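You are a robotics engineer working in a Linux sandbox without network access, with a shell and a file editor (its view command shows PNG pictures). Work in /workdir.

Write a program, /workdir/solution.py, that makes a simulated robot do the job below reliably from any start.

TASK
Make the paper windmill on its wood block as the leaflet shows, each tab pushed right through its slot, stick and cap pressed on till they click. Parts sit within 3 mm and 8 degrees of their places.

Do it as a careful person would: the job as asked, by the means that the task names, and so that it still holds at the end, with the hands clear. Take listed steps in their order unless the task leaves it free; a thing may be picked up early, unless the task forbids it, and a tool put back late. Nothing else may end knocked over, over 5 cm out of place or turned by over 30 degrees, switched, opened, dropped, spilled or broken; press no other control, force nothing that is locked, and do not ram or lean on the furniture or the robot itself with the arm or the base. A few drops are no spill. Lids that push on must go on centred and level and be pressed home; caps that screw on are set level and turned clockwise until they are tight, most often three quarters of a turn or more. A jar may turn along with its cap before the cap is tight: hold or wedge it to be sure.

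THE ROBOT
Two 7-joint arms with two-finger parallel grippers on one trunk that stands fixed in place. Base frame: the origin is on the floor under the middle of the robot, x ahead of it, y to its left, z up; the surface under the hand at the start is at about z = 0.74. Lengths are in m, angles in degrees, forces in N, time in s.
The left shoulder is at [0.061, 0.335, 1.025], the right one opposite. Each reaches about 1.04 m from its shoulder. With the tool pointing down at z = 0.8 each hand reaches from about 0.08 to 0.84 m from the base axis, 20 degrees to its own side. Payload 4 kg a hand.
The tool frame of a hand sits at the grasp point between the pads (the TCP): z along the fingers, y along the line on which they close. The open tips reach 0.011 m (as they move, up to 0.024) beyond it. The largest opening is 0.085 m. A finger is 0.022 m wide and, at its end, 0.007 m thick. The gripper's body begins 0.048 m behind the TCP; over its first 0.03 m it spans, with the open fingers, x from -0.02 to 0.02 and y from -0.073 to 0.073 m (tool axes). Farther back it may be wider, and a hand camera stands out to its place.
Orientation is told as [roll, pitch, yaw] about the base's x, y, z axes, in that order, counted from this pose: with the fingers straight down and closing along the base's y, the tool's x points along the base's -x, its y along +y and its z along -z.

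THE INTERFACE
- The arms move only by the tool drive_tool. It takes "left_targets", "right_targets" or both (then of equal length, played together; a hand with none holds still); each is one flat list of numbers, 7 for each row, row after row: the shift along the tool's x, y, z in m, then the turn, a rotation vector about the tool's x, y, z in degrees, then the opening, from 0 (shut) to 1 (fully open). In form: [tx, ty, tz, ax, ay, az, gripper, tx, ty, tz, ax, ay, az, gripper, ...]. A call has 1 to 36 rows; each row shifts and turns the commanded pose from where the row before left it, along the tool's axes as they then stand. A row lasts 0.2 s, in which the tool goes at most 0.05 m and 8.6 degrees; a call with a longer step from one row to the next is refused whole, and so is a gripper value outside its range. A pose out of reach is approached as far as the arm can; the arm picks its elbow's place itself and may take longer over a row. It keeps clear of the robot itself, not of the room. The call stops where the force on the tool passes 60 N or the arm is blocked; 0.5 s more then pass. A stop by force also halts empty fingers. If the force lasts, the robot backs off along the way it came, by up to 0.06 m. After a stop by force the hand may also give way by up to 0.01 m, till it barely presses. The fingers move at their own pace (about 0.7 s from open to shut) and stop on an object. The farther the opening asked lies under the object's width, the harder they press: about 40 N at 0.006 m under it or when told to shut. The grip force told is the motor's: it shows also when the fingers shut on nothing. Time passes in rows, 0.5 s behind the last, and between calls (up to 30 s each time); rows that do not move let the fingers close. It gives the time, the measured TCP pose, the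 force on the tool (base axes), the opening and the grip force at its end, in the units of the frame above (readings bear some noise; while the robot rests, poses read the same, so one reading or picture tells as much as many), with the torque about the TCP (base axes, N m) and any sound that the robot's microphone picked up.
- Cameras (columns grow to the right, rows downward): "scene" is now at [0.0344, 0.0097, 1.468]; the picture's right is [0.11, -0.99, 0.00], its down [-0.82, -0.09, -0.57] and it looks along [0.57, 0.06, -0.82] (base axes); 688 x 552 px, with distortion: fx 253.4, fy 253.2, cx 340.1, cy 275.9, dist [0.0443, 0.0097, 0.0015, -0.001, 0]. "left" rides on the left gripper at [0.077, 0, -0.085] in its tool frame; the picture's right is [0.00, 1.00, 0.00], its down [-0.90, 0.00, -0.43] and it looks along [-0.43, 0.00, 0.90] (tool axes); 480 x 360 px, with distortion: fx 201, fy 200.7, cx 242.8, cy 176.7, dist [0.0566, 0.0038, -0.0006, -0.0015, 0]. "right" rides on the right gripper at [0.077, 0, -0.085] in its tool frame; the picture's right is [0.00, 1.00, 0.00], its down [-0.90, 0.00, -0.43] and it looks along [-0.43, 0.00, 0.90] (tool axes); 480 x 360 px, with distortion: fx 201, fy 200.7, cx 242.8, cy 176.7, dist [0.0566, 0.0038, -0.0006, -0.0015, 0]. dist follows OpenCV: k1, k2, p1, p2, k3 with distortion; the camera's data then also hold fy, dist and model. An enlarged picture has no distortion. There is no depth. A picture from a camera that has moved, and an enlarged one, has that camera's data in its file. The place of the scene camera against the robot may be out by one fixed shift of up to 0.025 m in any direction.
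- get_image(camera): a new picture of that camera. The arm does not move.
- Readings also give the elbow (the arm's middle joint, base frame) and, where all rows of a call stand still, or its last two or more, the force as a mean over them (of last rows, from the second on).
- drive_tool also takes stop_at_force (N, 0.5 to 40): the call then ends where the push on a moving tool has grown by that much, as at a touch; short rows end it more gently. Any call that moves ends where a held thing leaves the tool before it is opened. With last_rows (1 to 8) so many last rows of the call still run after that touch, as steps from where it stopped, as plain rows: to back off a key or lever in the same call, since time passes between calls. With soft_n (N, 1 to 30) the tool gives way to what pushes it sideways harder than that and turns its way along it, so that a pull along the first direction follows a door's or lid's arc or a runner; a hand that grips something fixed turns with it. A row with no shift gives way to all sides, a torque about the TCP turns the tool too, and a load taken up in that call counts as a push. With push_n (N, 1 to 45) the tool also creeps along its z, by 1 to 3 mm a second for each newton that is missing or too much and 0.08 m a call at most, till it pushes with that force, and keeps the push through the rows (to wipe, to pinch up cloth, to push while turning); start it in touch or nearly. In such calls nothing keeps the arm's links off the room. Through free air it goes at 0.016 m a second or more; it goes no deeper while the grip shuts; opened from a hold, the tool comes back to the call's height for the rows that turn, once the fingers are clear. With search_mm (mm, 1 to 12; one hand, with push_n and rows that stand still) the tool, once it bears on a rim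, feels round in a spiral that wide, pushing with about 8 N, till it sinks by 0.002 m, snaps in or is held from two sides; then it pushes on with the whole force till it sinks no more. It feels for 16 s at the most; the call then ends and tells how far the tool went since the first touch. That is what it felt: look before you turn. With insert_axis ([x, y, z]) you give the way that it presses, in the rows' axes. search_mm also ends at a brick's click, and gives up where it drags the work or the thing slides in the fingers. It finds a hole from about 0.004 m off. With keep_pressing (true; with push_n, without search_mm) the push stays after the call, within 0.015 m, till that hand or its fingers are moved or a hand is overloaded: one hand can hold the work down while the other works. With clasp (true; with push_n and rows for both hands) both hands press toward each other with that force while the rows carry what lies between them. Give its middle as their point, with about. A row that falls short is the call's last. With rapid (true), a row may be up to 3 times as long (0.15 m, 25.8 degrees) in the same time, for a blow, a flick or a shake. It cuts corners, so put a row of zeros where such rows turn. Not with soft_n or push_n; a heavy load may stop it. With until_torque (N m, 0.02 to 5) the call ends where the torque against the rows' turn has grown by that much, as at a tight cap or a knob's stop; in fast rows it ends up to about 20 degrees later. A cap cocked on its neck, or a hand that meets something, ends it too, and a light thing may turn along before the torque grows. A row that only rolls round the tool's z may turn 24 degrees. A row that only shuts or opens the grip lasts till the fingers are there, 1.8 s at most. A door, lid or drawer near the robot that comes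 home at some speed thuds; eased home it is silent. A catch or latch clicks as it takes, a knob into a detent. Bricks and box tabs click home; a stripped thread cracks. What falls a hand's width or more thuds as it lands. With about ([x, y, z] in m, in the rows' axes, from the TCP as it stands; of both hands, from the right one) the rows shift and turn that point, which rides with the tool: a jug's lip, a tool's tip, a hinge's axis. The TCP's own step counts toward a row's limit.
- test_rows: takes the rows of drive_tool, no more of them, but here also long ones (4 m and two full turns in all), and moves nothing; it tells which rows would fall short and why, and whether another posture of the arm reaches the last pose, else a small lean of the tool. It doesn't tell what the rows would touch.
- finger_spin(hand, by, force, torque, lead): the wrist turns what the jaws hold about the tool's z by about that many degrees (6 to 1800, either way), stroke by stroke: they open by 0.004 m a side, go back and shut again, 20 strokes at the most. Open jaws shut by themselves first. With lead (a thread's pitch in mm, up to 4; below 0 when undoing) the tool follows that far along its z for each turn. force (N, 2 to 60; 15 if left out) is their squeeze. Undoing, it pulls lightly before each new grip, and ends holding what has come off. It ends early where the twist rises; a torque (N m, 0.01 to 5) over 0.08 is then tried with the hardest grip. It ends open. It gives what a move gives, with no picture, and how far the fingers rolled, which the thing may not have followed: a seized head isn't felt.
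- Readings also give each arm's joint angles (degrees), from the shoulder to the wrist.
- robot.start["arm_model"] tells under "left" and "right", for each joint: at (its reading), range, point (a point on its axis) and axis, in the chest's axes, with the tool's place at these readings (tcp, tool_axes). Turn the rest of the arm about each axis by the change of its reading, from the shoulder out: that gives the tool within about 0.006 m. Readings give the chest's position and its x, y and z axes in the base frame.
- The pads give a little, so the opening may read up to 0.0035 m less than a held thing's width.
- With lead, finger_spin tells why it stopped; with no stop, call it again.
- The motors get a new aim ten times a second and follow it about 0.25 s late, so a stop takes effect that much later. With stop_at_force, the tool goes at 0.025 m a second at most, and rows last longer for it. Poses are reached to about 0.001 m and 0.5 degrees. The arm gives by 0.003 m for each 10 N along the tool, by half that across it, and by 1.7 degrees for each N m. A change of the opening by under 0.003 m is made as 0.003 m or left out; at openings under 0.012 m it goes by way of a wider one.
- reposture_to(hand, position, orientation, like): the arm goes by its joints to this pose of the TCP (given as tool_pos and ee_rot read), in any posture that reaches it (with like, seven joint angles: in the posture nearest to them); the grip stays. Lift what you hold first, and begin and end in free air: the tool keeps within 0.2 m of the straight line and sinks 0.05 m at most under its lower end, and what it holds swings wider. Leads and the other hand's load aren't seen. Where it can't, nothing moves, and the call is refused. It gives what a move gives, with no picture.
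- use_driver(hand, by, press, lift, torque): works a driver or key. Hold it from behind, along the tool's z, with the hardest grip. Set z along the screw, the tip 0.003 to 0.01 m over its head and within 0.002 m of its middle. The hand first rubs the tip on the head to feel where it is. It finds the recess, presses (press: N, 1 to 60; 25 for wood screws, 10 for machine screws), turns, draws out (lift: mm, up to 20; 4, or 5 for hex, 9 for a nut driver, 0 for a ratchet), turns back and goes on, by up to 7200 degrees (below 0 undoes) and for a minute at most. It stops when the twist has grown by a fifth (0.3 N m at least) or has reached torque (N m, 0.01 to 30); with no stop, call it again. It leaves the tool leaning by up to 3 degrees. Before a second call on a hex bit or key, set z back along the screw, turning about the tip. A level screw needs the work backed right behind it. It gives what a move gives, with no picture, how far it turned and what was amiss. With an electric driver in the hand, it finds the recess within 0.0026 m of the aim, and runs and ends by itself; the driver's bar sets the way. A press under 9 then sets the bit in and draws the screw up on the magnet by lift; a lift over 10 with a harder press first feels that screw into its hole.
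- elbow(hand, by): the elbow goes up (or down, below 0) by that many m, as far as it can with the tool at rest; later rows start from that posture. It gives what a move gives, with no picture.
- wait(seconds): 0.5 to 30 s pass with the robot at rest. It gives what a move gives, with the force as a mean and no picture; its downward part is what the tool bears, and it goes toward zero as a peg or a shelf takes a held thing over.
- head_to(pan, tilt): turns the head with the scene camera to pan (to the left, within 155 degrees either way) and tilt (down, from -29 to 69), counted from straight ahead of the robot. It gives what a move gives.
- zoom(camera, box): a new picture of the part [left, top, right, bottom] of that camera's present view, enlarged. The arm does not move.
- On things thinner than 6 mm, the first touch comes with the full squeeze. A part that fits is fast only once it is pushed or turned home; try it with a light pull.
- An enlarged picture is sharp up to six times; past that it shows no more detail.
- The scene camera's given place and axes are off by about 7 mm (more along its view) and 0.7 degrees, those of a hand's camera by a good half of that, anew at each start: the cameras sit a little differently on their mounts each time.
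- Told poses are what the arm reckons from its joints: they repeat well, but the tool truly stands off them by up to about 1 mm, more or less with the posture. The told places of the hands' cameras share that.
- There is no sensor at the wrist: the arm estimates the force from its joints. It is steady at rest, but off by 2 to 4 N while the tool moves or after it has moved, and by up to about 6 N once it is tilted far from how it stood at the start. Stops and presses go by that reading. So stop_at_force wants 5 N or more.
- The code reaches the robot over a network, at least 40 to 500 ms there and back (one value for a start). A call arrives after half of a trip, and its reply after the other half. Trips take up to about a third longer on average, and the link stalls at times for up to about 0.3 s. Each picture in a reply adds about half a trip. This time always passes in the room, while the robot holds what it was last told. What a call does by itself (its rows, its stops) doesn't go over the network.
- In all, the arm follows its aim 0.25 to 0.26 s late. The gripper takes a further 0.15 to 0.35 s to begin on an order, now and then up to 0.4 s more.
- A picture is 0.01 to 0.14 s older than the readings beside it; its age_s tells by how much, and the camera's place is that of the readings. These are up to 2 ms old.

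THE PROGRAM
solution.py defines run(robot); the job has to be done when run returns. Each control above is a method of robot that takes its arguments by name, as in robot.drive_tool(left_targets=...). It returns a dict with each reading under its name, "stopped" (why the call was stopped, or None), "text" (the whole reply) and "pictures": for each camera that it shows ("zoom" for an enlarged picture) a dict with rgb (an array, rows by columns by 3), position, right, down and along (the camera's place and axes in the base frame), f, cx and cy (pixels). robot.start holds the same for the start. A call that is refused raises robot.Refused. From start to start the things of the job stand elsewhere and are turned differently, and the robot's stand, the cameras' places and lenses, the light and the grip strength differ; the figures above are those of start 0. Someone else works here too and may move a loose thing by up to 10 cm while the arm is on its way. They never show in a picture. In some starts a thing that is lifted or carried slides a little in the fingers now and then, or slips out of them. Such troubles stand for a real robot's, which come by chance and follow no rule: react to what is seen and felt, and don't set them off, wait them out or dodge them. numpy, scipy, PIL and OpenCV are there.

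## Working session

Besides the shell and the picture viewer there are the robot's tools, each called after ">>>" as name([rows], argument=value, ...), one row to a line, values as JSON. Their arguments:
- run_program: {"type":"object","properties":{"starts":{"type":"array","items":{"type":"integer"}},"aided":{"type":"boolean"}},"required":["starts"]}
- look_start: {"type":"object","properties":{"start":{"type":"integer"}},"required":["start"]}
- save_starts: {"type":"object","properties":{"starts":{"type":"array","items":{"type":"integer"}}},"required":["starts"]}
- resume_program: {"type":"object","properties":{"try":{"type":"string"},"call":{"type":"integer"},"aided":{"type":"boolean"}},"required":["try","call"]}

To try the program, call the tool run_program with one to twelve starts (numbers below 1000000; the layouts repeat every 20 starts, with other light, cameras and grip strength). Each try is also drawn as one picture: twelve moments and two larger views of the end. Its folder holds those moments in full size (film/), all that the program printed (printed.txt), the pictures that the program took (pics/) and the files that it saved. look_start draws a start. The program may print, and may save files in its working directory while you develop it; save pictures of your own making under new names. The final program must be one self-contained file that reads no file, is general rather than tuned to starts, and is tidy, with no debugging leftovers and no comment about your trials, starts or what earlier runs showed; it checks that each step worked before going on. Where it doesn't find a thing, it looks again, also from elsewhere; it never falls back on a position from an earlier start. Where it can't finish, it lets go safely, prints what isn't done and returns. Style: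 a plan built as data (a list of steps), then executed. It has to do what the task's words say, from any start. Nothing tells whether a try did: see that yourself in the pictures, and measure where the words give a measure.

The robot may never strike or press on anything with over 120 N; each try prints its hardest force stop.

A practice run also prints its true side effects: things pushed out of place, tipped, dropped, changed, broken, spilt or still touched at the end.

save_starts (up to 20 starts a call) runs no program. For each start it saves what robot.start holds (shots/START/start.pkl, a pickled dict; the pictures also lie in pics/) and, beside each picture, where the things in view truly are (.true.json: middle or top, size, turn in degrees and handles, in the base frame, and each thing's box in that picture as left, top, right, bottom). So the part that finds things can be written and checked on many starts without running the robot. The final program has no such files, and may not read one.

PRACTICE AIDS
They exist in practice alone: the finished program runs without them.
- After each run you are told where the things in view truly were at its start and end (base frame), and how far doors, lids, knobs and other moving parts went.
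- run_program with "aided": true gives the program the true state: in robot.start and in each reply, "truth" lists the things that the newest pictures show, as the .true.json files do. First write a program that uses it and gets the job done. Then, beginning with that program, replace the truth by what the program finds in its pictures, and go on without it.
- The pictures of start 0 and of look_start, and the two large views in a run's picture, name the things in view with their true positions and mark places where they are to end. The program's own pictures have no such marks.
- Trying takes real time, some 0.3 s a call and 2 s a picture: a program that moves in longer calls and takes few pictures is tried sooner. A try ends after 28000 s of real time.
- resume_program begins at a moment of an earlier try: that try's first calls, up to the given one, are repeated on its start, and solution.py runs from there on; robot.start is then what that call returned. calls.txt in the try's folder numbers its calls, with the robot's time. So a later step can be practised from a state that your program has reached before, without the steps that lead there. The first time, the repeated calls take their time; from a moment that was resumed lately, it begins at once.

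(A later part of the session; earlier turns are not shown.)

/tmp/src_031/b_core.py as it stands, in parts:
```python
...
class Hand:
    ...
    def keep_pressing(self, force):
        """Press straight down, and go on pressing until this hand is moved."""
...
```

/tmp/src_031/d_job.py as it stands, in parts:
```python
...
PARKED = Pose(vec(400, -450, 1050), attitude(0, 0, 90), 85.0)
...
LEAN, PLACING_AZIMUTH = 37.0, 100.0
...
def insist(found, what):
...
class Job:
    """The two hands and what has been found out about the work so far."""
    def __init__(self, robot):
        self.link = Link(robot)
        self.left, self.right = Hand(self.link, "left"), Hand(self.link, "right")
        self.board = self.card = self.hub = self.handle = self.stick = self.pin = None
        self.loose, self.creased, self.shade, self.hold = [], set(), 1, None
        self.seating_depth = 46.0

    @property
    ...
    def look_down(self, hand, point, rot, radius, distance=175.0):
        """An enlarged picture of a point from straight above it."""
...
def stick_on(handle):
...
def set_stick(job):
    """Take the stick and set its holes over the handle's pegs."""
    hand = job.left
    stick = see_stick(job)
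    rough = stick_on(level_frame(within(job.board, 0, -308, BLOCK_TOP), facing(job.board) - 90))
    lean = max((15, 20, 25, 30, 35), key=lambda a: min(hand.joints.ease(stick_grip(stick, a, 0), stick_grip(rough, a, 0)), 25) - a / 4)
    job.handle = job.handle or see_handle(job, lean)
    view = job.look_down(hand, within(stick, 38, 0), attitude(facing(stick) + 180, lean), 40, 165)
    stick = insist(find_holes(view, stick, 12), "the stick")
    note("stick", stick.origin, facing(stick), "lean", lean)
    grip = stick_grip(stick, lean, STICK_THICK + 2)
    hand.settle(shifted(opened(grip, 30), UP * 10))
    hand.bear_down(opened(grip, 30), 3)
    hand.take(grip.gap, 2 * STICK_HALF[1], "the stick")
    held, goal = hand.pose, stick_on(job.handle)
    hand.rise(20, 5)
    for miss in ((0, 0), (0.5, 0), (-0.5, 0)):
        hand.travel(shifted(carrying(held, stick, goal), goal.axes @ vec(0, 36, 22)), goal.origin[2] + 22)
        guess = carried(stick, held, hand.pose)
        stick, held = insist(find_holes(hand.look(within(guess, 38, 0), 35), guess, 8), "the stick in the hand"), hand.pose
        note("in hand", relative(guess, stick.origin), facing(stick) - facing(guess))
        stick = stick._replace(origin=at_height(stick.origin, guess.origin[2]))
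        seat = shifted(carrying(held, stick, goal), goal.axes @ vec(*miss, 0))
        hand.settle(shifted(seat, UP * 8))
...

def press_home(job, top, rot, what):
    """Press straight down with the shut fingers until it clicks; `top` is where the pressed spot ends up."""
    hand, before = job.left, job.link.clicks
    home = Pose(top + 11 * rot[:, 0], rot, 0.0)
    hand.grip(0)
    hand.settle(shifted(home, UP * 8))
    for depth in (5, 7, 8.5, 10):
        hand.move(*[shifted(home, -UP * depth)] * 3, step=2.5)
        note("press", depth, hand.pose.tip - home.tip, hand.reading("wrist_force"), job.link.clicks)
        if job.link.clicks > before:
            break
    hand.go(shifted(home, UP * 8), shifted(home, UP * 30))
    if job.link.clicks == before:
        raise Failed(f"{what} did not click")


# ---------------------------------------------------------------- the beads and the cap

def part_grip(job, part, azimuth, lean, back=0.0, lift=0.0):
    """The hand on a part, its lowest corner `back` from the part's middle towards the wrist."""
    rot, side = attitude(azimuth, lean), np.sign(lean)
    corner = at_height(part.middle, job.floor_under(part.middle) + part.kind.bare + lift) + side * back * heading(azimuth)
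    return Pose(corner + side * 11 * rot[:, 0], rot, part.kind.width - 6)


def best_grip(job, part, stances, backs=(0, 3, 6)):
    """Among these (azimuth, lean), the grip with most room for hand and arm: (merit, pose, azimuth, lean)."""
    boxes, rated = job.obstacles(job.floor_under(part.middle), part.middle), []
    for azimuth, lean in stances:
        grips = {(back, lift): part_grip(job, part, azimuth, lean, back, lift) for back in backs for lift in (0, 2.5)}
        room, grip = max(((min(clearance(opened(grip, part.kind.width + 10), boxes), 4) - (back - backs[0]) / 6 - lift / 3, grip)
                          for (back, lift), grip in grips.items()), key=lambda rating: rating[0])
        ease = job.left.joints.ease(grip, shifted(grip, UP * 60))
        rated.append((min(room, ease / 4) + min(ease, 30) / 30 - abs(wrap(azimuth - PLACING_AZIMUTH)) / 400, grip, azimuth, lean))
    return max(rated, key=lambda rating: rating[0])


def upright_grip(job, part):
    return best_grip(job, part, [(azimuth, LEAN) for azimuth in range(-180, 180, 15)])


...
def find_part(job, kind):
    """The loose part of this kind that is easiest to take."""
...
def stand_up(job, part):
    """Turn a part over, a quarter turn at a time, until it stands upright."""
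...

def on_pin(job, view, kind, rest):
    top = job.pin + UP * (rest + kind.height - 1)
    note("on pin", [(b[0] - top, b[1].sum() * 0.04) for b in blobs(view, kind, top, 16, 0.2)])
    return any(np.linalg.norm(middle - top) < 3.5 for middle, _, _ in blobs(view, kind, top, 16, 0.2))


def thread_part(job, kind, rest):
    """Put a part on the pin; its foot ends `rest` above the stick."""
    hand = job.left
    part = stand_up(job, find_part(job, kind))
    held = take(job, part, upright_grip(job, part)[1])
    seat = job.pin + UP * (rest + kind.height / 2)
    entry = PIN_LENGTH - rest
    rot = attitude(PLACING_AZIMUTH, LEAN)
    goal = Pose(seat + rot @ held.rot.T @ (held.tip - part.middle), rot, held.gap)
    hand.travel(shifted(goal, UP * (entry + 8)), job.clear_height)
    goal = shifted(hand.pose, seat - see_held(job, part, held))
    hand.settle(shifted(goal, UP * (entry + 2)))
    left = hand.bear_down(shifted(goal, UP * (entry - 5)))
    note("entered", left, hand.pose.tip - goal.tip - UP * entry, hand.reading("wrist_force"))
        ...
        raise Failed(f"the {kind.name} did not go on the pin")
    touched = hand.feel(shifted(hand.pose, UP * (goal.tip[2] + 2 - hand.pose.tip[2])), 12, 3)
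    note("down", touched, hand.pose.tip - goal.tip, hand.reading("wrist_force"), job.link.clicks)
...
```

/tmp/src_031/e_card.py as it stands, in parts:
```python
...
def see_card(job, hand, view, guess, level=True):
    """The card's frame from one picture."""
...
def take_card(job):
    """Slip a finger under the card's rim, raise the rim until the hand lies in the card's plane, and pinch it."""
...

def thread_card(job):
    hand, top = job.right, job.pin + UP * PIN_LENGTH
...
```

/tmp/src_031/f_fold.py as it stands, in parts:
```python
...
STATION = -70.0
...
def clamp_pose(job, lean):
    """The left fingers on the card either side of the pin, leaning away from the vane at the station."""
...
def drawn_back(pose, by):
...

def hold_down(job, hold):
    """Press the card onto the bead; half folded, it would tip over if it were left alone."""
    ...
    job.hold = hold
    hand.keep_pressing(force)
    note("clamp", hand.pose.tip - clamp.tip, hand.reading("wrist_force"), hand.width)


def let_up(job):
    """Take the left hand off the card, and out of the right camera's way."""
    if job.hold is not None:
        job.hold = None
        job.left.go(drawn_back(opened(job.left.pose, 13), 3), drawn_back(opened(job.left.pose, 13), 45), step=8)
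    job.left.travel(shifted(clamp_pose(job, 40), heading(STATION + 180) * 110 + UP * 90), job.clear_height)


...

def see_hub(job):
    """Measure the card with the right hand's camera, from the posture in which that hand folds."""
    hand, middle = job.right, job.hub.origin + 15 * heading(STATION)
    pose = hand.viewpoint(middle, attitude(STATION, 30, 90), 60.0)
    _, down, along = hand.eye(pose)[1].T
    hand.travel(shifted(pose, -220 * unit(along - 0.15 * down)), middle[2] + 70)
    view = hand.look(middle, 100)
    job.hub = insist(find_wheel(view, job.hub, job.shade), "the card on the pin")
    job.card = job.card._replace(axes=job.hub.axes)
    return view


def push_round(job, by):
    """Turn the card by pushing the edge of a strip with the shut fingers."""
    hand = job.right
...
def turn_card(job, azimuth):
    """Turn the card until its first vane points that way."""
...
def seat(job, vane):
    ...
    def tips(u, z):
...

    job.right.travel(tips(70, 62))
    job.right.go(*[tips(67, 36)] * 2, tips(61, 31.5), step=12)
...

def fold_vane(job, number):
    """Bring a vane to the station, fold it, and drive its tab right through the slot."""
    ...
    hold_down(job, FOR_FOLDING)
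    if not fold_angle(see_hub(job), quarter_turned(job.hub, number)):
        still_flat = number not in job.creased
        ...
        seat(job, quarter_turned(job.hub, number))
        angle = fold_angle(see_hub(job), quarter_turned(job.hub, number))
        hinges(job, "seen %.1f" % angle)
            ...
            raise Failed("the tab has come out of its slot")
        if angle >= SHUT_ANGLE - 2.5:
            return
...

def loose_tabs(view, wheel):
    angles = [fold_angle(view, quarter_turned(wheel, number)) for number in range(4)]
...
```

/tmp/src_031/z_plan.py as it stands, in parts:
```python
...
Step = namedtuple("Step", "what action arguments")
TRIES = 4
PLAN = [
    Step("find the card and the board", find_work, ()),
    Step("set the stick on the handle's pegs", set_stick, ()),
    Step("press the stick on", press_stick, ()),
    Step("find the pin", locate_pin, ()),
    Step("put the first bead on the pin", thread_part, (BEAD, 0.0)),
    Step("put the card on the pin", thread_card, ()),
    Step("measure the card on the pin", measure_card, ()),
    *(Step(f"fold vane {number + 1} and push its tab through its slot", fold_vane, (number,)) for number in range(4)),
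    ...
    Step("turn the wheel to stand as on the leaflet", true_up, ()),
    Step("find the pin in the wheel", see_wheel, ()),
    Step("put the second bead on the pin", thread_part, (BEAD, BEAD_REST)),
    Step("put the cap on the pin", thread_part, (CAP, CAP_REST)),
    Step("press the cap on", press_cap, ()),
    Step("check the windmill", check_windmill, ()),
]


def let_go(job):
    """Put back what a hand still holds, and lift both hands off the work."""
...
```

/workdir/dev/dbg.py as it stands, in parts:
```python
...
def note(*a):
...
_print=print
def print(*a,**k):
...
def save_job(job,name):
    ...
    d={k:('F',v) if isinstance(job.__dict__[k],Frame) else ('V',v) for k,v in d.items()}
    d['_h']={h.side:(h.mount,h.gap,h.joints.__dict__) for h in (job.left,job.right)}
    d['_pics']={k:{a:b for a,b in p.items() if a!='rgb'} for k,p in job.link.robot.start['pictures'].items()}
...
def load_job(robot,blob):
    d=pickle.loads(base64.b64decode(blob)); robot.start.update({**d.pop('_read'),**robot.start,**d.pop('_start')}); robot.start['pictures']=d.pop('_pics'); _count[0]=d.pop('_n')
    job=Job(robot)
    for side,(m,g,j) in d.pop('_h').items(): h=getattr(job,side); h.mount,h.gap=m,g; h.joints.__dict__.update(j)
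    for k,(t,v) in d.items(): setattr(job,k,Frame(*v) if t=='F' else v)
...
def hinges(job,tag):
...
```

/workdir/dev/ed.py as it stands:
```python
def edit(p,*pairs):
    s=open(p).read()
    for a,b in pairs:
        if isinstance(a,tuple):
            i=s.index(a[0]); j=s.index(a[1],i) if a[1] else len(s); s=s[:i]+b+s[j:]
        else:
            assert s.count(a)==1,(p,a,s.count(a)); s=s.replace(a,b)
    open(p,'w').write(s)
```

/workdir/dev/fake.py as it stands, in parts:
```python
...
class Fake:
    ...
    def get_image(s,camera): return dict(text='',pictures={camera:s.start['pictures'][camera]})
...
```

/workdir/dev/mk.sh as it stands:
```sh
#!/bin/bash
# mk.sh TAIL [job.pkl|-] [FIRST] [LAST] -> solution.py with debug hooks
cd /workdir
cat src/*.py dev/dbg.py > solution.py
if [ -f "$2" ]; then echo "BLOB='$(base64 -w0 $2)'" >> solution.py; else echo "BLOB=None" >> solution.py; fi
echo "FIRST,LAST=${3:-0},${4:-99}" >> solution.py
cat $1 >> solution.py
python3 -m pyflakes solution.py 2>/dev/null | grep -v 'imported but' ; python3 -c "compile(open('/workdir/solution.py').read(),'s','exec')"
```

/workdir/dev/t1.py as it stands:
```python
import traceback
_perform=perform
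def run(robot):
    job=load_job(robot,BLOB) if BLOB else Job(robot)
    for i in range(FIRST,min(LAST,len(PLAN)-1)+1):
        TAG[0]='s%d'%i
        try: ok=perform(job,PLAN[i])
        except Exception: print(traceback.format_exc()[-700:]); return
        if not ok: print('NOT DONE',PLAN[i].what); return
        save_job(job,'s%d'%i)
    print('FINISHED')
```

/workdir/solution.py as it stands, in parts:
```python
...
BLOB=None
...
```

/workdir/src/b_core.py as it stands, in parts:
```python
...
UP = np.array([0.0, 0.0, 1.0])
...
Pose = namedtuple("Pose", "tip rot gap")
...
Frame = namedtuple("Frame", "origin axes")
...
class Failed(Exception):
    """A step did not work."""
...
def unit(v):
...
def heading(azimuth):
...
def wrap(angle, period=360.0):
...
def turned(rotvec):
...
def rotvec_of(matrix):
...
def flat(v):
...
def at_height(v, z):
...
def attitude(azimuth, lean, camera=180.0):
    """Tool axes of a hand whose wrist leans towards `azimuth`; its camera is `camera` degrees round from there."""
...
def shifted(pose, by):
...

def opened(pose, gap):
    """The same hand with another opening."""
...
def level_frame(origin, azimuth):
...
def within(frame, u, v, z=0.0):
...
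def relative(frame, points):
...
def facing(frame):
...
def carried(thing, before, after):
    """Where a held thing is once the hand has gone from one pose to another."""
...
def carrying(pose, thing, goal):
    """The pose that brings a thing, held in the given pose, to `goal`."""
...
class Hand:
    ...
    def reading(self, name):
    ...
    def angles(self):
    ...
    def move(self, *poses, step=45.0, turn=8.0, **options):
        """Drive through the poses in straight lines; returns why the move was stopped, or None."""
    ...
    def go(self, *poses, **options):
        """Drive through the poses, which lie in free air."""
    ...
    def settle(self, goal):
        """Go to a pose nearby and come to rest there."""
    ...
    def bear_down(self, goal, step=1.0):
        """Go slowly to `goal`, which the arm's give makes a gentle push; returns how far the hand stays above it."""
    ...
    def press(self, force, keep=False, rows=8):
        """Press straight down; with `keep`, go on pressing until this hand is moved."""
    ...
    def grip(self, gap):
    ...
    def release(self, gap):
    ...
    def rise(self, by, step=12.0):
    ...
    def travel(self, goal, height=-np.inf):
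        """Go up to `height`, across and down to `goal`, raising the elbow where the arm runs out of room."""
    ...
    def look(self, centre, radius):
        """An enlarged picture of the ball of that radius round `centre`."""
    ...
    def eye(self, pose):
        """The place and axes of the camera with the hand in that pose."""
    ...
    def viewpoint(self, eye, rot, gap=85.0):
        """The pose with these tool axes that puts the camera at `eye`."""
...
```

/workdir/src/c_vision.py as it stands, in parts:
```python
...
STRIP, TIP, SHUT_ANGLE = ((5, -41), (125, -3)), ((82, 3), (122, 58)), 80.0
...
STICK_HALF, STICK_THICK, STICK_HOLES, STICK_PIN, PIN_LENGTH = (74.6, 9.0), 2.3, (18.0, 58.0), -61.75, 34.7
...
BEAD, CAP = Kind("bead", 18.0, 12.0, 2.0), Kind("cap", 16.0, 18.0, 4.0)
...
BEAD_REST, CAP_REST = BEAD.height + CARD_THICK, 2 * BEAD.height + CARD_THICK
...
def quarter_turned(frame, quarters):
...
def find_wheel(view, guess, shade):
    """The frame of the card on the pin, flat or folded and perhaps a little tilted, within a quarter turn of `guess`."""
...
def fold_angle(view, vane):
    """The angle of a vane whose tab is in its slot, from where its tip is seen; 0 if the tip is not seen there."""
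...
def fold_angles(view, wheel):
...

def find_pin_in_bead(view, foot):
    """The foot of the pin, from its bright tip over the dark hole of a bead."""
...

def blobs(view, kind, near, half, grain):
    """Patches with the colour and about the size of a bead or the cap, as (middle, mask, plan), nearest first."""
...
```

```bash
cd /workdir; python3 - <<'E'
exec(open('/workdir/dev/ed.py').read())
edit('src/c_vision.py',(('def find_pin_in_bead(','def blobs('),''))
edit('src/d_job.py',
("""        self.seating_depth = 46.0
""","""        self.seating_depth, self.handle_height, self.clicks_before = 46.0, np.inf, 0
"""),
("""    held, goal = hand.pose, stick_on(job.handle)
""","""    held, goal, job.clicks_before = hand.pose, stick_on(job.handle), job.link.clicks
"""),
(('def press_home(','# ---------------------------------------------------------------- the beads'),'''def press_home(job, top, rot, what):
    """Press straight down with the shut fingers until it has clicked; `top` is where the pressed spot ends up."""
    hand, home = job.left, Pose(top + 11 * rot[:, 0], rot, 0.0)
    hand.grip(0)
    hand.settle(shifted(home, UP * 6))
    for force in (20, 30, 42):
        hand.press(force, rows=12)
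        note("press", force, hand.pose.tip - home.tip, hand.reading("wrist_force"), job.link.clicks)
        if job.link.clicks > job.clicks_before:
            break
    hand.rise(35, 6)
    note("pressed", hand.pose.tip - home.tip)
    if job.link.clicks == job.clicks_before:
        raise Failed(f"{what} did not click")


# ---------------------------------------------------------------- the handle

def handle_pose(job, height, gap=0.0, along=0.0, across=0.0):
    """The right hand near the handle's free end, its lowest corner at that height over the handle's top."""
    rot = attitude(facing(job.handle), 20)
    return Pose(within(job.handle, 150 + along, across, height) + 11 * rot[:, 0], rot, gap)


def lay_handle_back(job):
    """Push the handle against the head of its pocket and work its free end down into the other one."""
    hand = job.right
    hand.go(handle_pose(job, 20), handle_pose(job, 20, 30), step=8)
    hand.settle(handle_pose(job, -3, 30))
    hand.grip(4)
    hand.go(*(handle_pose(job, height, 4, along, across) for height, along, across in
              ((-3, -9, 0), (-9, -9, 0), (-9, -9, 4), (-9, -9, -4), (-9, -9, 0), (-6, -3, 0))), step=1.5)
    hand.release(30)
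    hand.rise(30)


def hold_handle(job):
    """Press the handle into its pockets, since a side push on the pin would lever it out; feel that it lies in them."""
    hand = job.right
    for _ in range(3):
        if not hand.pressing:
            hand.travel(handle_pose(job, 9), job.clear_height)
            hand.press(8, keep=True)
        job.handle_height = min(job.handle_height, hand.pose.tip[2])
        note("handle", hand.pose.tip - handle_pose(job, 0).tip, hand.pose.tip[2] - job.handle_height, hand.reading("wrist_force"))
        if hand.pose.tip[2] < job.handle_height + 1.8:
            return
        let_handle_go(job)
        lay_handle_back(job)
    raise Failed("the handle has come out of its pocket")


def let_handle_go(job):
    if job.right.pressing:
        job.right.rise(35, 6)


'''),
(('def on_pin(','def thread_part('),'''def on_pin(job, view, kind, rest):
    """Whether such a part is seen on the pin; its middle tells where the pin now stands."""
    top = job.pin + UP * (rest + kind.height - 1)
    found = [middle for middle, _, _ in blobs(view, kind, top, 16, 0.2) if np.linalg.norm(middle - top) < 3.5]
    note("on pin", [(b[0] - top, b[1].sum() * 0.04) for b in blobs(view, kind, top, 16, 0.2)])
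    job.pin = at_height(found[0], job.pin[2]) if found else job.pin
    return bool(found)


'''),
("""    hand = job.left
    part = stand_up(job, find_part(job, kind))
""","""    hand, job.clicks_before = job.left, job.link.clicks
    part = stand_up(job, find_part(job, kind))
"""),
("""    hand.travel(shifted(goal, UP * (entry + 8)), job.clear_height)
    goal =""","""    hand.travel(shifted(goal, UP * (entry + 8)), job.clear_height)
    hand.settle(shifted(goal, UP * (entry + 6)))
    goal ="""),
("goal.tip[2] + 2 - hand.pose.tip[2]","goal.tip[2] + 1.3 - hand.pose.tip[2]"))
edit('src/e_card.py',
(('def thread_card(',None),'''def overlook(job):
    """A picture from high above the pin, where the left hand is clear of the card."""
    job.left.travel(job.left.viewpoint(job.pin + UP * 290, attitude(PLACING_AZIMUTH, LEAN), 60.0))


def thread_card(job):
    """Bring the card's hole over the pin under the left hand's camera, and slide it about on the pin until it drops."""
    hand = job.right
    overlook(job)
    if not on_pin(job, job.left.look(job.pin, 20), BEAD, 0.0):
        raise Failed("the first bead is not on the pin")
    top, card, held = job.pin + UP * PIN_LENGTH, take_card(job), hand.pose
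    goal = carrying(held, card, Frame(top + UP * 12, turned(UP * wrap(facing(job.board) - 55 - facing(card))) @ card.axes))
    hand.rise(30, 6)
    hand.go(*(pose._replace(tip=at_height(pose.tip, top[2] + 65)) for pose in (held, goal)), goal, step=25, turn=4)
    overlook(job)

    def sight():
        guess = carried(card, held, hand.pose)
        seen = see_card(job, job.left, job.left.look(guess.origin, 85), guess, level=False)
        note("card in hand", seen.origin - guess.origin, rotvec_of(seen.axes @ guess.axes.T), seen.origin - top)
        return seen, hand.pose

    for height in (5, 2):
        card, held = sight()
        hand.settle(shifted(held, top + UP * height - card.origin))
    hand.bear_down(shifted(held, top - UP * 7 - card.origin))
    for miss in [np.zeros(3)] * 2 + [radius * heading(azimuth) for radius in (1.3, 2.4) for azimuth in range(0, 360, 90)]:
        card, held = sight()
        if card.origin[2] < top[2] - 3.5:
            break
        hand.go(*[shifted(held, flat(top + miss - card.origin))] * 2, step=1)
    else:
        raise Failed("the card did not go on the pin")
    hand.go(shifted(hand.pose, -UP * 5), step=1.5)
    hand.release(14)
    hand.go(shifted(hand.pose, -flat(hand.rot[:, 2]) * 45), step=5)
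    hand.rise(70)
    job.card = level_frame(job.pin + UP * BEAD_REST, facing(card))


def see_threaded_card(job):
    overlook(job)
    card = see_card(job, job.left, job.left.look(job.card.origin, 85), job.card, level=False)
    note("card left", card.origin - job.card.origin, rotvec_of(card.axes @ job.card.axes.T))
    if np.linalg.norm(card.origin - job.card.origin) > 5:
        raise Failed("the card does not lie on the bead")
    job.card = level_frame(at_height(card.origin, job.card.origin[2]), facing(card))
'''))
edit('src/f_fold.py',
("    hand.keep_pressing(force)\n","    hand.press(force, keep=True)\n"),
("""        job.hold = None
        job.left.go(""","""        job.hold = None
        job.left.press(1)
        note("unloaded", job.left.pose.tip - clamp_pose(job, 40).tip, job.left.reading("wrist_force"))
        job.left.go("""),
("""    job.left.travel(shifted(clamp_pose(job, 40), heading""","""        note("let up", job.left.pose.tip - clamp_pose(job, 40).tip)
    job.left.travel(shifted(clamp_pose(job, 40), heading"""),
("""    let_up(job)
    attitudes =""","""    let_up(job)
    let_handle_go(job)
    attitudes ="""),
(('def see_hub(','def push_round('),'''def see_hub(job):
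    """Measure the card with the right hand's camera, from the posture in which that hand folds; gives the vanes' angles."""
    hand, middle = job.right, job.hub.origin + 15 * heading(STATION)
    pose = hand.viewpoint(middle, attitude(STATION, 30, 90), 60.0)
    _, down, along = hand.eye(pose)[1].T
    hand.travel(shifted(pose, -220 * unit(along - 0.15 * down)), middle[2] + 70)
    view = hand.look(middle, 100)
    wheel = insist(find_wheel(view, job.hub, job.shade), "the card on the pin")
    job.hub = level_frame(wheel.origin, facing(wheel))
    job.card = job.card._replace(axes=job.hub.axes)
    return fold_angles(view, wheel)


'''),
(('    job.right.travel(tips(70, 62))','def fold_vane('),'''    # The push runs down towards the bead, so that it does not tip the card.
    end = tips(job.seating_depth, 35 - 0.45 * (53 - job.seating_depth))
    job.right.travel(tips(70, 62))
    job.right.go(*[tips(67, 43)] * 2, tips(61, 38.6), step=12)
    job.right.go(end, end, end, step=2)
    hinges(job, "seat %.1f" % job.seating_depth)
    note("   at", relative(vane, job.right.pose.tip), job.right.reading("wrist_force") @ vane.axes, job.left.reading("wrist_force"))
    job.right.go(tips(61, 40), tips(66, 67), step=8)


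'''),
("    if not fold_angle(see_hub(job), quarter_turned(job.hub, number)):","    if not see_hub(job)[number]:"),
("        angle = fold_angle(see_hub(job), quarter_turned(job.hub, number))","        angle = see_hub(job)[number]"),
("angle >= SHUT_ANGLE - 2.5","angle >= SHUT_ANGLE - 3"),
(('def loose_tabs(',None),'''def loose_tabs(angles):
    note("angles", angles)
    return np.flatnonzero(angles < SHUT_ANGLE - 7).tolist()


def true_up(job):
    """Turn the wheel to stand as on the leaflet, and fold again any vane whose tab has worked loose."""
    for _ in range(3):
        let_up(job)
        turn_card(job, facing(job.board) - 45)
        loose = loose_tabs(see_hub(job))
        if not loose:
            return
        for number in loose:
            fold_vane(job, number)
    raise Failed("the tabs do not stay in their slots")


def see_wheel(job):
    """Look straight down on the folded wheel, whose middle is where the pin now stands."""
    view = job.look_down(job.left, job.card.origin, attitude(PLACING_AZIMUTH, LEAN), 100, 230)
    job.card = insist(find_wheel(view, job.card, job.shade), "the wheel")
    job.pin = at_height(job.card.origin, job.pin[2])
    return view


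def press_cap(job):
    press_home(job, job.pin + UP * (CAP_REST + 1 + CAP.height), attitude(PLACING_AZIMUTH, LEAN), "the cap")


def check_windmill(job):
    """See that the cap and the tabs are in place and the wheel stands as it should, and take the hands away."""
    view = see_wheel(job)
    if loose_tabs(fold_angles(view, job.card)):
        raise Failed("a tab is out of its slot")
    if not on_pin(job, view, CAP, CAP_REST):
        raise Failed("the cap is not on the pin")
    let_up(job)
    if abs(wrap(facing(job.board) - 45 - facing(job.card))) > 5:
        turn_card(job, facing(job.board) - 45)
    job.right.travel(PARKED, job.clear_height)
'''))
edit('src/z_plan.py',
("""    Step("find the pin", locate_pin, ()),
""","""    Step("hold the handle down", hold_handle, ()),
    Step("find the pin", locate_pin, ()),
"""),
("""    Step("put the card on the pin", thread_card, ()),
""","""    Step("let the handle go", let_handle_go, ()),
    Step("put the card on the pin", thread_card, ()),
    Step("feel that the handle lies in its pockets", hold_handle, ()),
    Step("see that the card lies on the bead", see_threaded_card, ()),
"""),
("""    Step("find the pin in the wheel", see_wheel, ()),
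""","""    Step("hold the handle down again", hold_handle, ()),
    Step("find the pin in the wheel", see_wheel, ()),
"""),
("""    Step("check the windmill", check_windmill, ()),
""","""    Step("let the handle go again", let_handle_go, ()),
    Step("check the windmill", check_windmill, ()),
"""),
(('def let_go(',None),'''def let_go(job, hands):
    """Put back what these hands still hold, and lift them off the work."""
    for hand in hands:
        try:
            if hand.pressing:
                hand.press(1)
            if hand.taken_at is not None and hand.width > hand.gap + 0.5:
                hand.travel(shifted(hand.taken_at, UP * 8), job.clear_height)
                hand.bear_down(shifted(hand.taken_at, UP * 1), 2)
            if hand.taken_at is not None:
                hand.release(hand.gap + 16)
                hand.go(drawn_back(hand.pose, 35), step=6)
            if job.board is not None and hand.pose.tip[2] < job.clear_height - 5:
                hand.rise(job.clear_height - hand.pose.tip[2], 20)
        except Failed as trouble:
            print(f"While letting go: {trouble}.")


def perform(job, step):
    for _ in range(TRIES):
        try:
            step.action(job, *step.arguments)
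            return True
        except Failed as trouble:
            print(f"Trying to {step.what}: {trouble}.")
            let_go(job, [hand for hand in (job.right, job.left) if not hand.pressing])
    return False


def run(robot):
    job = Job(robot)
    for index, step in enumerate(PLAN):
        if not perform(job, step):
            let_go(job, (job.right, job.left))
            print("Not done: " + "; ".join(left.what for left in PLAN[index:]) + ".")
            return
    print("The windmill is finished.")
'''))
edit('dev/dbg.py',
("d['_h']={h.side:(h.mount,h.gap,h.joints.__dict__) for h in (job.left,job.right)}","d['_h']={h.side:(h.mount,h.gap,h.joints.__dict__) for h in (job.left,job.right)}; d['_p']=(job.left.pressing,job.right.pressing,job.link.clicks)"),
("    job=Job(robot)\n    for side","    job=Job(robot); job.left.pressing,job.right.pressing,job.link.clicks=d.pop('_p',(False,False,0))\n    for side"))
E
grep -n "drawn_back" src/*.py | head -3; grep "saved s6" runs/031_start20/notes.txt; python3 - <<'E'
exec(open('/workdir/dev/lib.py').read())
for i,s in enumerate(PLAN): print(i,s.what)
E
```

```text
src/f_fold.py:17:def drawn_back(pose, by):
src/f_fold.py:28:        hand.travel(drawn_back(clamp, 45), job.card.origin[2] + 45)
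src/f_fold.py:29:        hand.settle(drawn_back(clamp, 3))
#91 == saved s6 t 143.6
0 find the card and the board
1 set the stick on the handle's pegs
2 press the stick on
3 hold the handle down
4 find the pin
5 put the first bead on the pin
6 let the handle go
7 put the card on the pin
8 feel that the handle lies in its pockets
9 see that the card lies on the bead
10 measure the card on the pin
11 fold vane 1 and push its tab through its slot
12 fold vane 2 and push its tab through its slot
13 fold vane 3 and push its tab through its slot
14 fold vane 4 and push its tab through its slot
15 press tab 1 home once more
16 press tab 2 home once more
17 press tab 3 home once more
18 press tab 4 home once more
19 turn the wheel to stand as on the leaflet
20 hold the handle down again
21 find the pin in the wheel
22 put the second bead on the pin
23 put the cap on the pin
24 press the cap on
25 let the handle go again
26 check the windmill
```

```bash
cd /workdir; python3 - <<'E'
exec(open('/workdir/dev/ed.py').read())
edit('src/f_fold.py',(('def drawn_back(','def hold_down('),''))
edit('src/b_core.py',("def opened(pose, gap):",'''def drawn_back(pose, by):
    return shifted(pose, -by * pose.rot[:, 2])


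def opened(pose, gap):'''))
E
dev/mk.sh dev/t1.py - 0 11
```

```text
(no output)
```

>>> run_program(starts=[20,28,29], aided=true)

```text
start 20: the program ran to its end; ended at 253 s after 137 calls; force stops 0; side effects: pw wheel is still touched; picture: runs/034_start20/film.png
truly, at the start (base frame, m): hub bead middle [0.427, 0.305, 0.757], turned -91.0 degrees; hub bead middle [0.496, 0.381, 0.757], turned -14.0 degrees; windmill card middle [0.525, 0.165, 0.776], turned -45.0 degrees; pinned stick middle [0.527, 0.33, 0.781], turned 0.0 degrees; pin cap middle [0.691, 0.388, 0.76], turned 146.0 degrees; windmill card second tip middle [0.579, 0.251, 0.776], turned to -0.0 degrees (shut 149.0, open 0.0); windmill card second vane middle [0.539, 0.237, 0.776], turned to -0.0 degrees (shut 80.0, open 0.0); windmill card third tip middle [0.439, 0.219, 0.776], turned to -0.0 degrees (shut 149.0, open 0.0); windmill card fourth tip middle [0.471, 0.079, 0.776], turned to -0.0 degrees (shut 149.0, open 0.0); windmill card fourth vane middle [0.511, 0.093, 0.776], turned to -0.0 degrees (shut 80.0, open 0.0); windmill card third vane middle [0.453, 0.179, 0.776], turned to -0.0 degrees (shut 80.0, open 0.0); paper windmill board middle [0.525, 0.045, 0.765], turned -90.0 degrees; windmill card first vane middle [0.597, 0.151, 0.776], turned to -0.0 degrees (shut 80.0, open 0.0); windmill card first tip middle [0.611, 0.111, 0.776], turned to -0.0 degrees (shut 149.0, open 0.0); bamboo handle middle [0.525, -0.248, 0.791], turned -90.0 degrees
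truly, at the end (base frame, m): hub bead middle [0.527, -0.076, 0.798], turned -53.0 degrees; hub bead middle [0.496, 0.381, 0.757], turned -14.0 degrees; windmill card middle [0.527, -0.076, 0.805], turned -70.0 degrees; pinned stick middle [0.526, -0.138, 0.809], turned -90.0 degrees; pin cap middle [0.691, 0.388, 0.76], turned 146.0 degrees; windmill card first tip middle [0.561, -0.104, 0.827], turned to 151.5 degrees (shut 149.0, open 0.0); windmill card third vane middle [0.468, -0.033, 0.803], turned to -0.0 degrees (shut 80.0, open 0.0); windmill card first vane middle [0.581, -0.106, 0.823], turned to 78.0 degrees (shut 80.0, open 0.0); windmill card second vane middle [0.57, -0.017, 0.803], turned to -0.0 degrees (shut 80.0, open 0.0); windmill card fourth vane middle [0.483, -0.135, 0.807], turned to -0.5 degrees (shut 80.0, open 0.0); windmill card third tip middle [0.472, 0.01, 0.801], turned to -0.0 degrees (shut 149.0, open 0.0); windmill card second tip middle [0.613, -0.021, 0.804], turned to -0.0 degrees (shut 149.0, open 0.0); windmill card fourth tip middle [0.441, -0.131, 0.806], turned to -1.1 degrees (shut 149.0, open 0.0); paper windmill board middle [0.525, 0.045, 0.765], turned -90.0 degrees; bamboo handle middle [0.525, -0.249, 0.791], turned -90.0 degrees; paper windmill leaflet middle [0.889, -0.054, 0.873], turned -104.0 degrees
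truly, parts that move: windmill card second tip turns from 149 (shut) to 0 (open) degrees: -0 at the start, -0 to -0 on the way, -0 at the end; windmill card second vane turns from 80 (shut) to 0 (open) degrees: -0 at the start, -0 to -0 on the way, -0 at the end; windmill card third tip turns from 149 (shut) to 0 (open) degrees: -0 at the start, -0 to -0 on the way, -0 at the end; windmill card fourth tip turns from 149 (shut) to 0 (open) degrees: -0 at the start, -1.2 to -0 on the way, -1.1 at the end; windmill card fourth vane turns from 80 (shut) to 0 (open) degrees: -0 at the start, -0.5 to -0 on the way, -0.5 at the end; windmill card third vane turns from 80 (shut) to 0 (open) degrees: -0 at the start, -0 to -0 on the way, -0 at the end; windmill card first vane turns from 80 (shut) to 0 (open) degrees: -0 at the start, -0 to 92.3 on the way, 78 at the end; windmill card first tip turns from 149 (shut) to 0 (open) degrees: -0 at the start, -0 to 154.5 on the way, 151.5 at the end
Trying to hold the handle down: the right hand did not get to where it was sent.
   call 42 stopped in row 2 (left hand): the arm was blocked (hand on the other arm); the commanded p
Trying to find the pin: the left hand was stopped on its way: stopped in row 2 (left hand): the arm was blocked (hand on the other arm); the commanded pose is now the measured one.
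   call 43 stopped in row 4 (left hand): the arm was blocked (hand on the other arm); the commanded p
While letting go: the left hand was stopped on its way: stopped in row 4 (left hand): the arm was blocked (hand on the other arm); the commanded pose is now the measured one.
FINISHED

start 28: the program ran to its end; ended at 277 s after 141 calls; force stops 0; side effects: pw wheel is still touched; picture: runs/034_start28/film.png
truly, at the start (base frame, m): hub bead middle [0.427, 0.401, 0.757], turned -6.0 degrees; hub bead middle [0.408, 0.307, 0.757], turned -61.0 degrees; windmill card middle [0.525, 0.115, 0.776], turned -45.0 degrees; pinned stick middle [0.527, 0.28, 0.781], turned 0.0 degrees; pin cap middle [0.677, 0.389, 0.76], turned -134.0 degrees; windmill card fourth tip middle [0.471, 0.029, 0.776], turned to -0.0 degrees (shut 149.0, open 0.0); windmill card fourth vane middle [0.511, 0.043, 0.776], turned to -0.0 degrees (shut 80.0, open 0.0); windmill card third vane middle [0.453, 0.129, 0.776], turned to -0.0 degrees (shut 80.0, open 0.0); paper windmill board middle [0.525, -0.005, 0.765], turned -90.0 degrees; windmill card third tip middle [0.439, 0.169, 0.776], turned to -0.0 degrees (shut 149.0, open 0.0); windmill card first tip middle [0.611, 0.061, 0.776], turned to -0.0 degrees (shut 149.0, open 0.0); windmill card first vane middle [0.597, 0.101, 0.776], turned to -0.0 degrees (shut 80.0, open 0.0); windmill card second vane middle [0.539, 0.187, 0.776], turned to -0.0 degrees (shut 80.0, open 0.0); windmill card second tip middle [0.579, 0.202, 0.776], turned to -0.0 degrees (shut 149.0, open 0.0); bamboo handle middle [0.525, -0.298, 0.791], turned -90.0 degrees
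truly, at the end (base frame, m): hub bead middle [0.526, -0.126, 0.798], turned 128.0 degrees; hub bead middle [0.408, 0.307, 0.757], turned -61.0 degrees; windmill card middle [0.527, -0.126, 0.805], turned -70.0 degrees; pinned stick middle [0.526, -0.187, 0.809], turned -90.0 degrees; pin cap middle [0.677, 0.389, 0.76], turned -134.0 degrees; windmill card first tip middle [0.561, -0.154, 0.825], turned to 150.6 degrees (shut 149.0, open 0.0); windmill card first vane middle [0.581, -0.157, 0.821], turned to 79.2 degrees (shut 80.0, open 0.0); windmill card third vane middle [0.468, -0.082, 0.806], turned to -0.1 degrees (shut 80.0, open 0.0); windmill card second vane middle [0.571, -0.067, 0.804], turned to -0.0 degrees (shut 80.0, open 0.0); windmill card fourth vane middle [0.483, -0.184, 0.806], turned to 0.3 degrees (shut 80.0, open 0.0); windmill card third tip middle [0.472, -0.04, 0.805], turned to -0.0 degrees (shut 149.0, open 0.0); windmill card second tip middle [0.613, -0.071, 0.804], turned to -0.0 degrees (shut 149.0, open 0.0); windmill card fourth tip middle [0.441, -0.18, 0.806], turned to -0.2 degrees (shut 149.0, open 0.0); paper windmill board middle [0.525, -0.005, 0.765], turned -90.0 degrees; bamboo handle middle [0.525, -0.298, 0.791], turned -90.0 degrees; paper windmill leaflet middle [0.861, -0.032, 0.873], turned -92.0 degrees
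truly, parts that move: windmill card fourth tip turns from 149 (shut) to 0 (open) degrees: -0 at the start, -0.2 to -0 on the way, -0.2 at the end; windmill card fourth vane turns from 80 (shut) to 0 (open) degrees: -0 at the start, -0 to 0.3 on the way, 0.3 at the end; windmill card third vane turns from 80 (shut) to 0 (open) degrees: -0 at the start, -0.1 to -0 on the way, -0.1 at the end; windmill card third tip turns from 149 (shut) to 0 (open) degrees: -0 at the start, -0 to -0 on the way, -0 at the end; windmill card first tip turns from 149 (shut) to 0 (open) degrees: -0 at the start, -0 to 154.8 on the way, 150.6 at the end; windmill card first vane turns from 80 (shut) to 0 (open) degrees: -0 at the start, -0 to 90.4 on the way, 79.2 at the end; windmill card second vane turns from 80 (shut) to 0 (open) degrees: -0 at the start, -0 to -0 on the way, -0 at the end; windmill card second tip turns from 149 (shut) to 0 (open) degrees: -0 at the start, -0 to -0 on the way, -0 at the end
Trying to hold the handle down: the right hand did not get to where it was sent.
   call 45 stopped in row 3 (left hand): the arm was blocked (hand on the other arm); the commanded p
Trying to find the pin: the left hand was stopped on its way: stopped in row 3 (left hand): the arm was blocked (hand on the other arm); the commanded pose is now the measured one.
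   call 46 stopped in row 3 (left hand): the arm was blocked (hand on the other arm); the commanded p
While letting go: the left hand was stopped on its way: stopped in row 3 (left hand): the arm was blocked (hand on the other arm); the commanded pose is now the measured one.
FINISHED

start 29: the program ran to its end; ended at 260 s after 138 calls; force stops 0; side effects: pw wheel is still touched; picture: runs/034_start29/film.png
truly, at the start (base frame, m): hub bead middle [0.388, 0.231, 0.757], turned 89.0 degrees; hub bead middle [0.608, 0.297, 0.757], turned -152.0 degrees; windmill card middle [0.475, 0.015, 0.776], turned -45.0 degrees; pinned stick middle [0.477, 0.18, 0.781], turned 0.0 degrees; pin cap middle [0.615, 0.222, 0.76], turned 46.0 degrees; windmill card fourth tip middle [0.421, -0.071, 0.776], turned to -0.0 degrees (shut 149.0, open 0.0); windmill card fourth vane middle [0.461, -0.057, 0.776], turned to -0.0 degrees (shut 80.0, open 0.0); windmill card first tip middle [0.561, -0.039, 0.776], turned to -0.0 degrees (shut 149.0, open 0.0); paper windmill board middle [0.475, -0.105, 0.765], turned -90.0 degrees; windmill card third vane middle [0.403, 0.029, 0.776], turned to -0.0 degrees (shut 80.0, open 0.0); windmill card first vane middle [0.547, 0.001, 0.776], turned to -0.0 degrees (shut 80.0, open 0.0); windmill card second tip middle [0.529, 0.101, 0.776], turned to -0.0 degrees (shut 149.0, open 0.0); windmill card third tip middle [0.389, 0.069, 0.776], turned to -0.0 degrees (shut 149.0, open 0.0); windmill card second vane middle [0.489, 0.087, 0.776], turned to -0.0 degrees (shut 80.0, open 0.0); bamboo handle middle [0.475, -0.398, 0.791], turned -90.0 degrees
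truly, at the end (base frame, m): hub bead middle [0.388, 0.231, 0.757], turned 89.0 degrees; hub bead middle [0.476, -0.226, 0.798], turned 69.0 degrees; windmill card middle [0.477, -0.226, 0.805], turned -70.0 degrees; pinned stick middle [0.476, -0.287, 0.809], turned -90.0 degrees; pin cap middle [0.615, 0.222, 0.76], turned 46.0 degrees; windmill card first tip middle [0.512, -0.255, 0.825], turned to 151.4 degrees (shut 149.0, open 0.0); windmill card first vane middle [0.532, -0.257, 0.821], turned to 78.2 degrees (shut 80.0, open 0.0); windmill card third vane middle [0.418, -0.183, 0.806], turned to -0.1 degrees (shut 80.0, open 0.0); windmill card second vane middle [0.52, -0.167, 0.805], turned to -0.1 degrees (shut 80.0, open 0.0); windmill card fourth vane middle [0.434, -0.285, 0.805], turned to -0.5 degrees (shut 80.0, open 0.0); windmill card third tip middle [0.421, -0.141, 0.806], turned to -0.0 degrees (shut 149.0, open 0.0); windmill card second tip middle [0.562, -0.171, 0.804], turned to -0.0 degrees (shut 149.0, open 0.0); windmill card fourth tip middle [0.391, -0.282, 0.805], turned to -0.7 degrees (shut 149.0, open 0.0); paper windmill board middle [0.475, -0.105, 0.765], turned -90.0 degrees; bamboo handle middle [0.475, -0.399, 0.791], turned -90.0 degrees; paper windmill leaflet middle [0.828, -0.212, 0.873], turned -108.0 degrees
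truly, parts that move: windmill card fourth tip turns from 149 (shut) to 0 (open) degrees: -0 at the start, -0.7 to -0 on the way, -0.7 at the end; windmill card fourth vane turns from 80 (shut) to 0 (open) degrees: -0 at the start, -0.6 to -0 on the way, -0.5 at the end; windmill card first tip turns from 149 (shut) to 0 (open) degrees: -0 at the start, -0 to 155 on the way, 151.4 at the end; windmill card third vane turns from 80 (shut) to 0 (open) degrees: -0 at the start, -0.1 to -0 on the way, -0.1 at the end; windmill card first vane turns from 80 (shut) to 0 (open) degrees: -0 at the start, -0.1 to 91.7 on the way, 78.2 at the end; windmill card second tip turns from 149 (shut) to 0 (open) degrees: -0 at the start, -0 to -0 on the way, -0 at the end; windmill card third tip turns from 149 (shut) to 0 (open) degrees: -0 at the start, -0 to -0 on the way, -0 at the end; windmill card second vane turns from 80 (shut) to 0 (open) degrees: -0 at the start, -0.1 to -0 on the way, -0.1 at the end
FINISHED
```

```bash
cd /workdir; cut -c1-150 runs/034_start29/notes.txt; for s in 20 28; do grep "press\|handle\|seat\|  at\|seen\|clamp\|card " runs/034_start$s/notes.txt | cut -c1-130; done
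```

```text
#13 == saved s0 t 28.9
#19 stick [478.05 179.42 765.99] -0.41 lean 20
#25 in hand [-0.31  0.01  1.02] -0.69
#27 stick down [ 0.24 -0.    1.42] [-2.   1.6  2.7] 0
#30 == saved s1 t 57.2
#33 press 20 [ 0.99 -1.04 -0.07] [-5.3  7.1 19.4] 0
#34 press 30 [ 0.77 -1.28 -0.96] [-9.3 12.8 29.7] 1
#35 pressed [ 0.47 -0.2   7.04]
#35 == saved s2 t 67.1
#37 handle [-1.01  0.17 -1.16] 0.0 [-3.1 -0.3  9. ]
#37 == saved s3 t 71.6
#39 pin [ 476.25 -225.22  793.83] [-62.51  -0.24   0.  ]
#39 == saved s4 t 74.2
#50 take [ 0.   -0.38  0.42] 16.8
#54 held [ 0.15 -0.8   0.  ] 251.41
#56 entered 0.53 [-0.25  0.31 -4.47] [-0.9  0.   0.5]
#57 down False [-0.15 -0.19  1.23] [-1.9  1.   0.4] 1
#60 on pin [(array([ 0.18, -0.12,  0.  ]), np.float64(255.36))]
#60 == saved s5 t 112.6
#61 == saved s6 t 114.5
#63 on pin [(array([0.19, 0.03, 0.  ]), np.float64(253.92000000000002))]
#65 card [ 0.37  0.15 -0.35] -45.38
#71 pinch 1.1 [ 2.2 -2.  -0.5]
#75 card in hand [ 0.29  3.86 -0.32] [-0.2   0.11  1.  ] [-0.86  3.17 11.66]
#77 card in hand [-0.19 -0.24  0.08] [-0.02 -0.01 -0.  ] [-0.15 -0.06  5.24]
#80 card in hand [ 0.28 -0.01  0.03] [ 0.12 -0.01  0.02] [-0.57  0.23 -7.23]
#84 == saved s7 t 153.7
#86 handle [ 0.2  -0.32 -1.11] 0.04 [-1.8 -0.8  8.6]
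#86 == saved s8 t 160.1
#87 card left [ 0.06 -0.59  0.01] [-0.07 -0.32 -0.57]
#87 == saved s9 t 160.1
#99 hub [-0.55  0.2  -0.01] 0.16 [ 1.07  2.73 -0.53  0.07  0.14  0.76] 1.0
#99 == saved s10 t 181.2
#102 clamp [ 0.59 -0.02 -0.68] [-3.1  2.2 10.3] 9.5
#104 wheel [ 0.98 -1.05 -0.42  0.02  0.1 ] 0.71
#104 to turn -15.25
#110 wheel [ 0.88  0.94  0.12  0.36 -8.59] 0.69
#110 to turn 0.96
#112 clamp [ 1.29 -0.02 -1.3 ] [-3.   5.7 22.6] 9.5
#114 wheel [ 0.25 -0.66  0.15  0.37 -0.1 ] 0.71
#116 A 7.5 113.3 tilt 1 F 1.6 clicks 1
#119 B 91.7 55.6 tilt 1 F 3.0 clicks 1
#120 C- 43.6 55.5 tilt 1 F 1.0 clicks 1
#121 C 52.5 138.5 tilt 1 F 1.0 clicks 1
#122 ((66, 155, 22) 65.3 155.0 tilt 1 F 0.9 clicks 1
#123 ((69, 153.5, 2 69.3 151.8 tilt 1 F 1.3 clicks 1
#124 ((72, 152.5, 1 71.3 152.4 tilt 1 F 1.7 clicks 1
#125 ((75, 152, 16) 74.2 151.7 tilt 1 F 1.7 clicks 2
#129 seat 46.0 77.5 151.7 tilt 1 F 5.3 clicks 2
#129    at [48.51 23.4  33.65] [5.03 0.49 1.5 ] [-3.4  6.  22.6]
#132 wheel [-0.    0.25  0.12  0.48  0.7 ] 0.62
#132 seen 76.0 77.5 151.6 tilt 1 F 3.1 clicks 2
#135 seat 43.5 78.1 151.5 tilt 1 F 9.0 clicks 2
#135    at [48.04 22.72 33.52] [7.7  0.76 4.5 ] [-4.3  6.9 22.7]
#138 wheel [-0.62 -0.45  0.62  0.51  0.15] 0.63
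#138 seen 77.5 78.2 151.4 tilt 1 F 1.2 clicks 2
#138 == saved s11 t 260.4
#138 FINISHED
#32 press 20 [ 0.67 -1.27 -1.62] [-5.9  8.7 19.7] 1
#33 pressed [-0.08  0.26 16.85]
#37 Trying to hold the handle down: the right hand did not get to where it was sent.
#41 handle [-2.4  -0.12 15.36] 0.0 [-1.  -1.   9.7]
#71 card [0.21 0.27 0.04] -45.43
#81 card in hand [-0.23  2.72  0.06] [ 0.01 -0.1   3.04] [-0.36  2.85 12.39]
#83 card in hand [-0.09  0.1   0.09] [-0.04 -0.12  0.03] [-0.25  0.25  4.48]
#86 card in hand [-0.12 -0.15 -0.14] [-0.05  0.15 -0.03] [ 0.03 -0.77 -7.06]
#92 handle [ 0.04  0.56 -1.02] 0.0 [-2.3  0.8  7.4]
#94 card left [-0.23 -0.06 -0.26] [ 0.02 -0.2  -0.16]
#109 clamp [ 0.24  1.06 -1.64] [-3.6  3.8 10. ] 9.1
#119 clamp [ 1.87  1.35 -2.39] [-3.5  7.6 21.8] 9.1
#134 seat 46.0 78.0 151.5 tilt 2 F 7.1 clicks 2
#134    at [49.75 22.77 34.29] [6.5  2.32 1.7 ] [-3.   7.8 21.5]
#137 seen 77.0 78.0 151.5 tilt 2 F 3.2 clicks 2
#34 press 20 [ 0.11 -0.77 -0.58] [-5.6  7.6 20.2] 0
#35 press 30 [ 0.16 -0.67 -1.38] [-9.2 11.3 30. ] 1
#36 pressed [-0.49  0.29  7.58]
#40 Trying to hold the handle down: the right hand did not get to where it was sent.
#44 handle [-0.06 -0.04 13.89] 0.0 [-1.   0.   9.6]
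#76 card [ 0.52  0.19 -0.1 ] -45.43
#86 card in hand [ 3.79  4.97 -0.52] [ 0.08 -0.46 -0.38] [ 3.01  5.49 10.9 ]
#88 card in hand [-0.17 -0.11 -0.18] [ 0.05 -0.03 -0.02] [-0.56 -0.32  4.72]
#91 card in hand [ 0.1  -0.05  0.19] [0.01 0.   0.01] [ 0.23  0.32 -6.88]
#97 handle [ 0.34  1.32 -0.85] 0.0 [-0.7 -0.5  7.2]
#98 card left [ 0.17 -0.01 -0.2 ] [-0.   -0.32  0.71]
#113 clamp [ 0.38  0.89 -0.84] [-1.2  3.3  9.8] 8.4
#123 clamp [ 1.05  0.11 -1.88] [-0.7  4.7 21.8] 8.0
#138 seat 46.0 79.2 150.6 tilt 1 F 6.8 clicks 2
#138    at [47.81 22.97 33.59] [5.95 2.34 2.3 ] [-0.5  5.2 21.8]
#141 seen 78.0 79.2 150.6 tilt 1 F 3.5 clicks 2
```

```bash
cd /workdir; python3 - <<'E'
exec(open('/workdir/dev/ed.py').read())
edit('src/d_job.py',
(("    hand, home = job.left, Pose(top + 11","    if job.link.clicks == job.clicks_before:"),'''    hand, home, lag = job.left, Pose(top + 11 * rot[:, 0], rot, 0.0), np.zeros(3)
    hand.grip(0)
    hand.settle(shifted(home, UP * 8))
    # The arm gives, so each push adds to the one before; their sum is taken back along the same line.
    for depth in (5, 7, 8.5, 10):
        goal = Pose(home.tip - UP * depth, hand.rot, 0.0)
        stopped = hand.move(goal, goal, goal, step=2.5)
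        lag = 0 * lag if stopped else lag + goal.tip - hand.pose.tip
        note("press", depth, hand.pose.tip - home.tip, hand.reading("wrist_force"), job.link.clicks)
        if job.link.clicks > job.clicks_before:
            break
    hand.go(shifted(hand.pose, -lag), shifted(hand.pose, UP * 30 - lag), step=6)
    note("pressed", hand.pose.tip - home.tip)
'''),
("""    hand = job.right
    for _ in range(3):
        if not hand.pressing:""","""    hand = job.right
    for _ in range(3):
        if not hand.pressing:"""))
edit('src/z_plan.py',
("""    Step("hold the handle down", hold_handle, ()),
    Step("find the pin", locate_pin, ()),
""","""    Step("find the pin", locate_pin, ()),
    Step("hold the handle down", hold_handle, ()),
"""))
E
cat > dev/x4.py <<'E'
def run(robot):
    job=load_job(robot,BLOB); job.handle_height=handle_pose(job,0).tip[2]-1.1; TAG[0]='x'
    def show():
        d={t['name']:t for t in robot.get_image(camera='right')['truth']}; _print([(n,d[n]['centre'],d[n]['tilt'],d[n]['yaw']) for n in ('bamboo handle','pinned stick') if n in d])
    hold_handle(job); show(); let_handle_go(job); show()
    for along,across in ((7,2.5),(3,-3),(0,2.5)):
        h=job.right
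        h.go(handle_pose(job,20,30)); h.settle(handle_pose(job,-3,30)); h.grip(4)
        h.go(handle_pose(job,3,4),handle_pose(job,3,4,along,across),handle_pose(job,0,4,along,across),step=1.5); h.release(30); h.rise(30); show()
        hold_handle(job); show(); let_handle_go(job); show()
E
dev/mk.sh dev/x4.py runs/031_start29/job_s4.pkl; grep "saved s4" runs/031_start29/notes.txt
```

```text
#58 == saved s4 t 96.5
```

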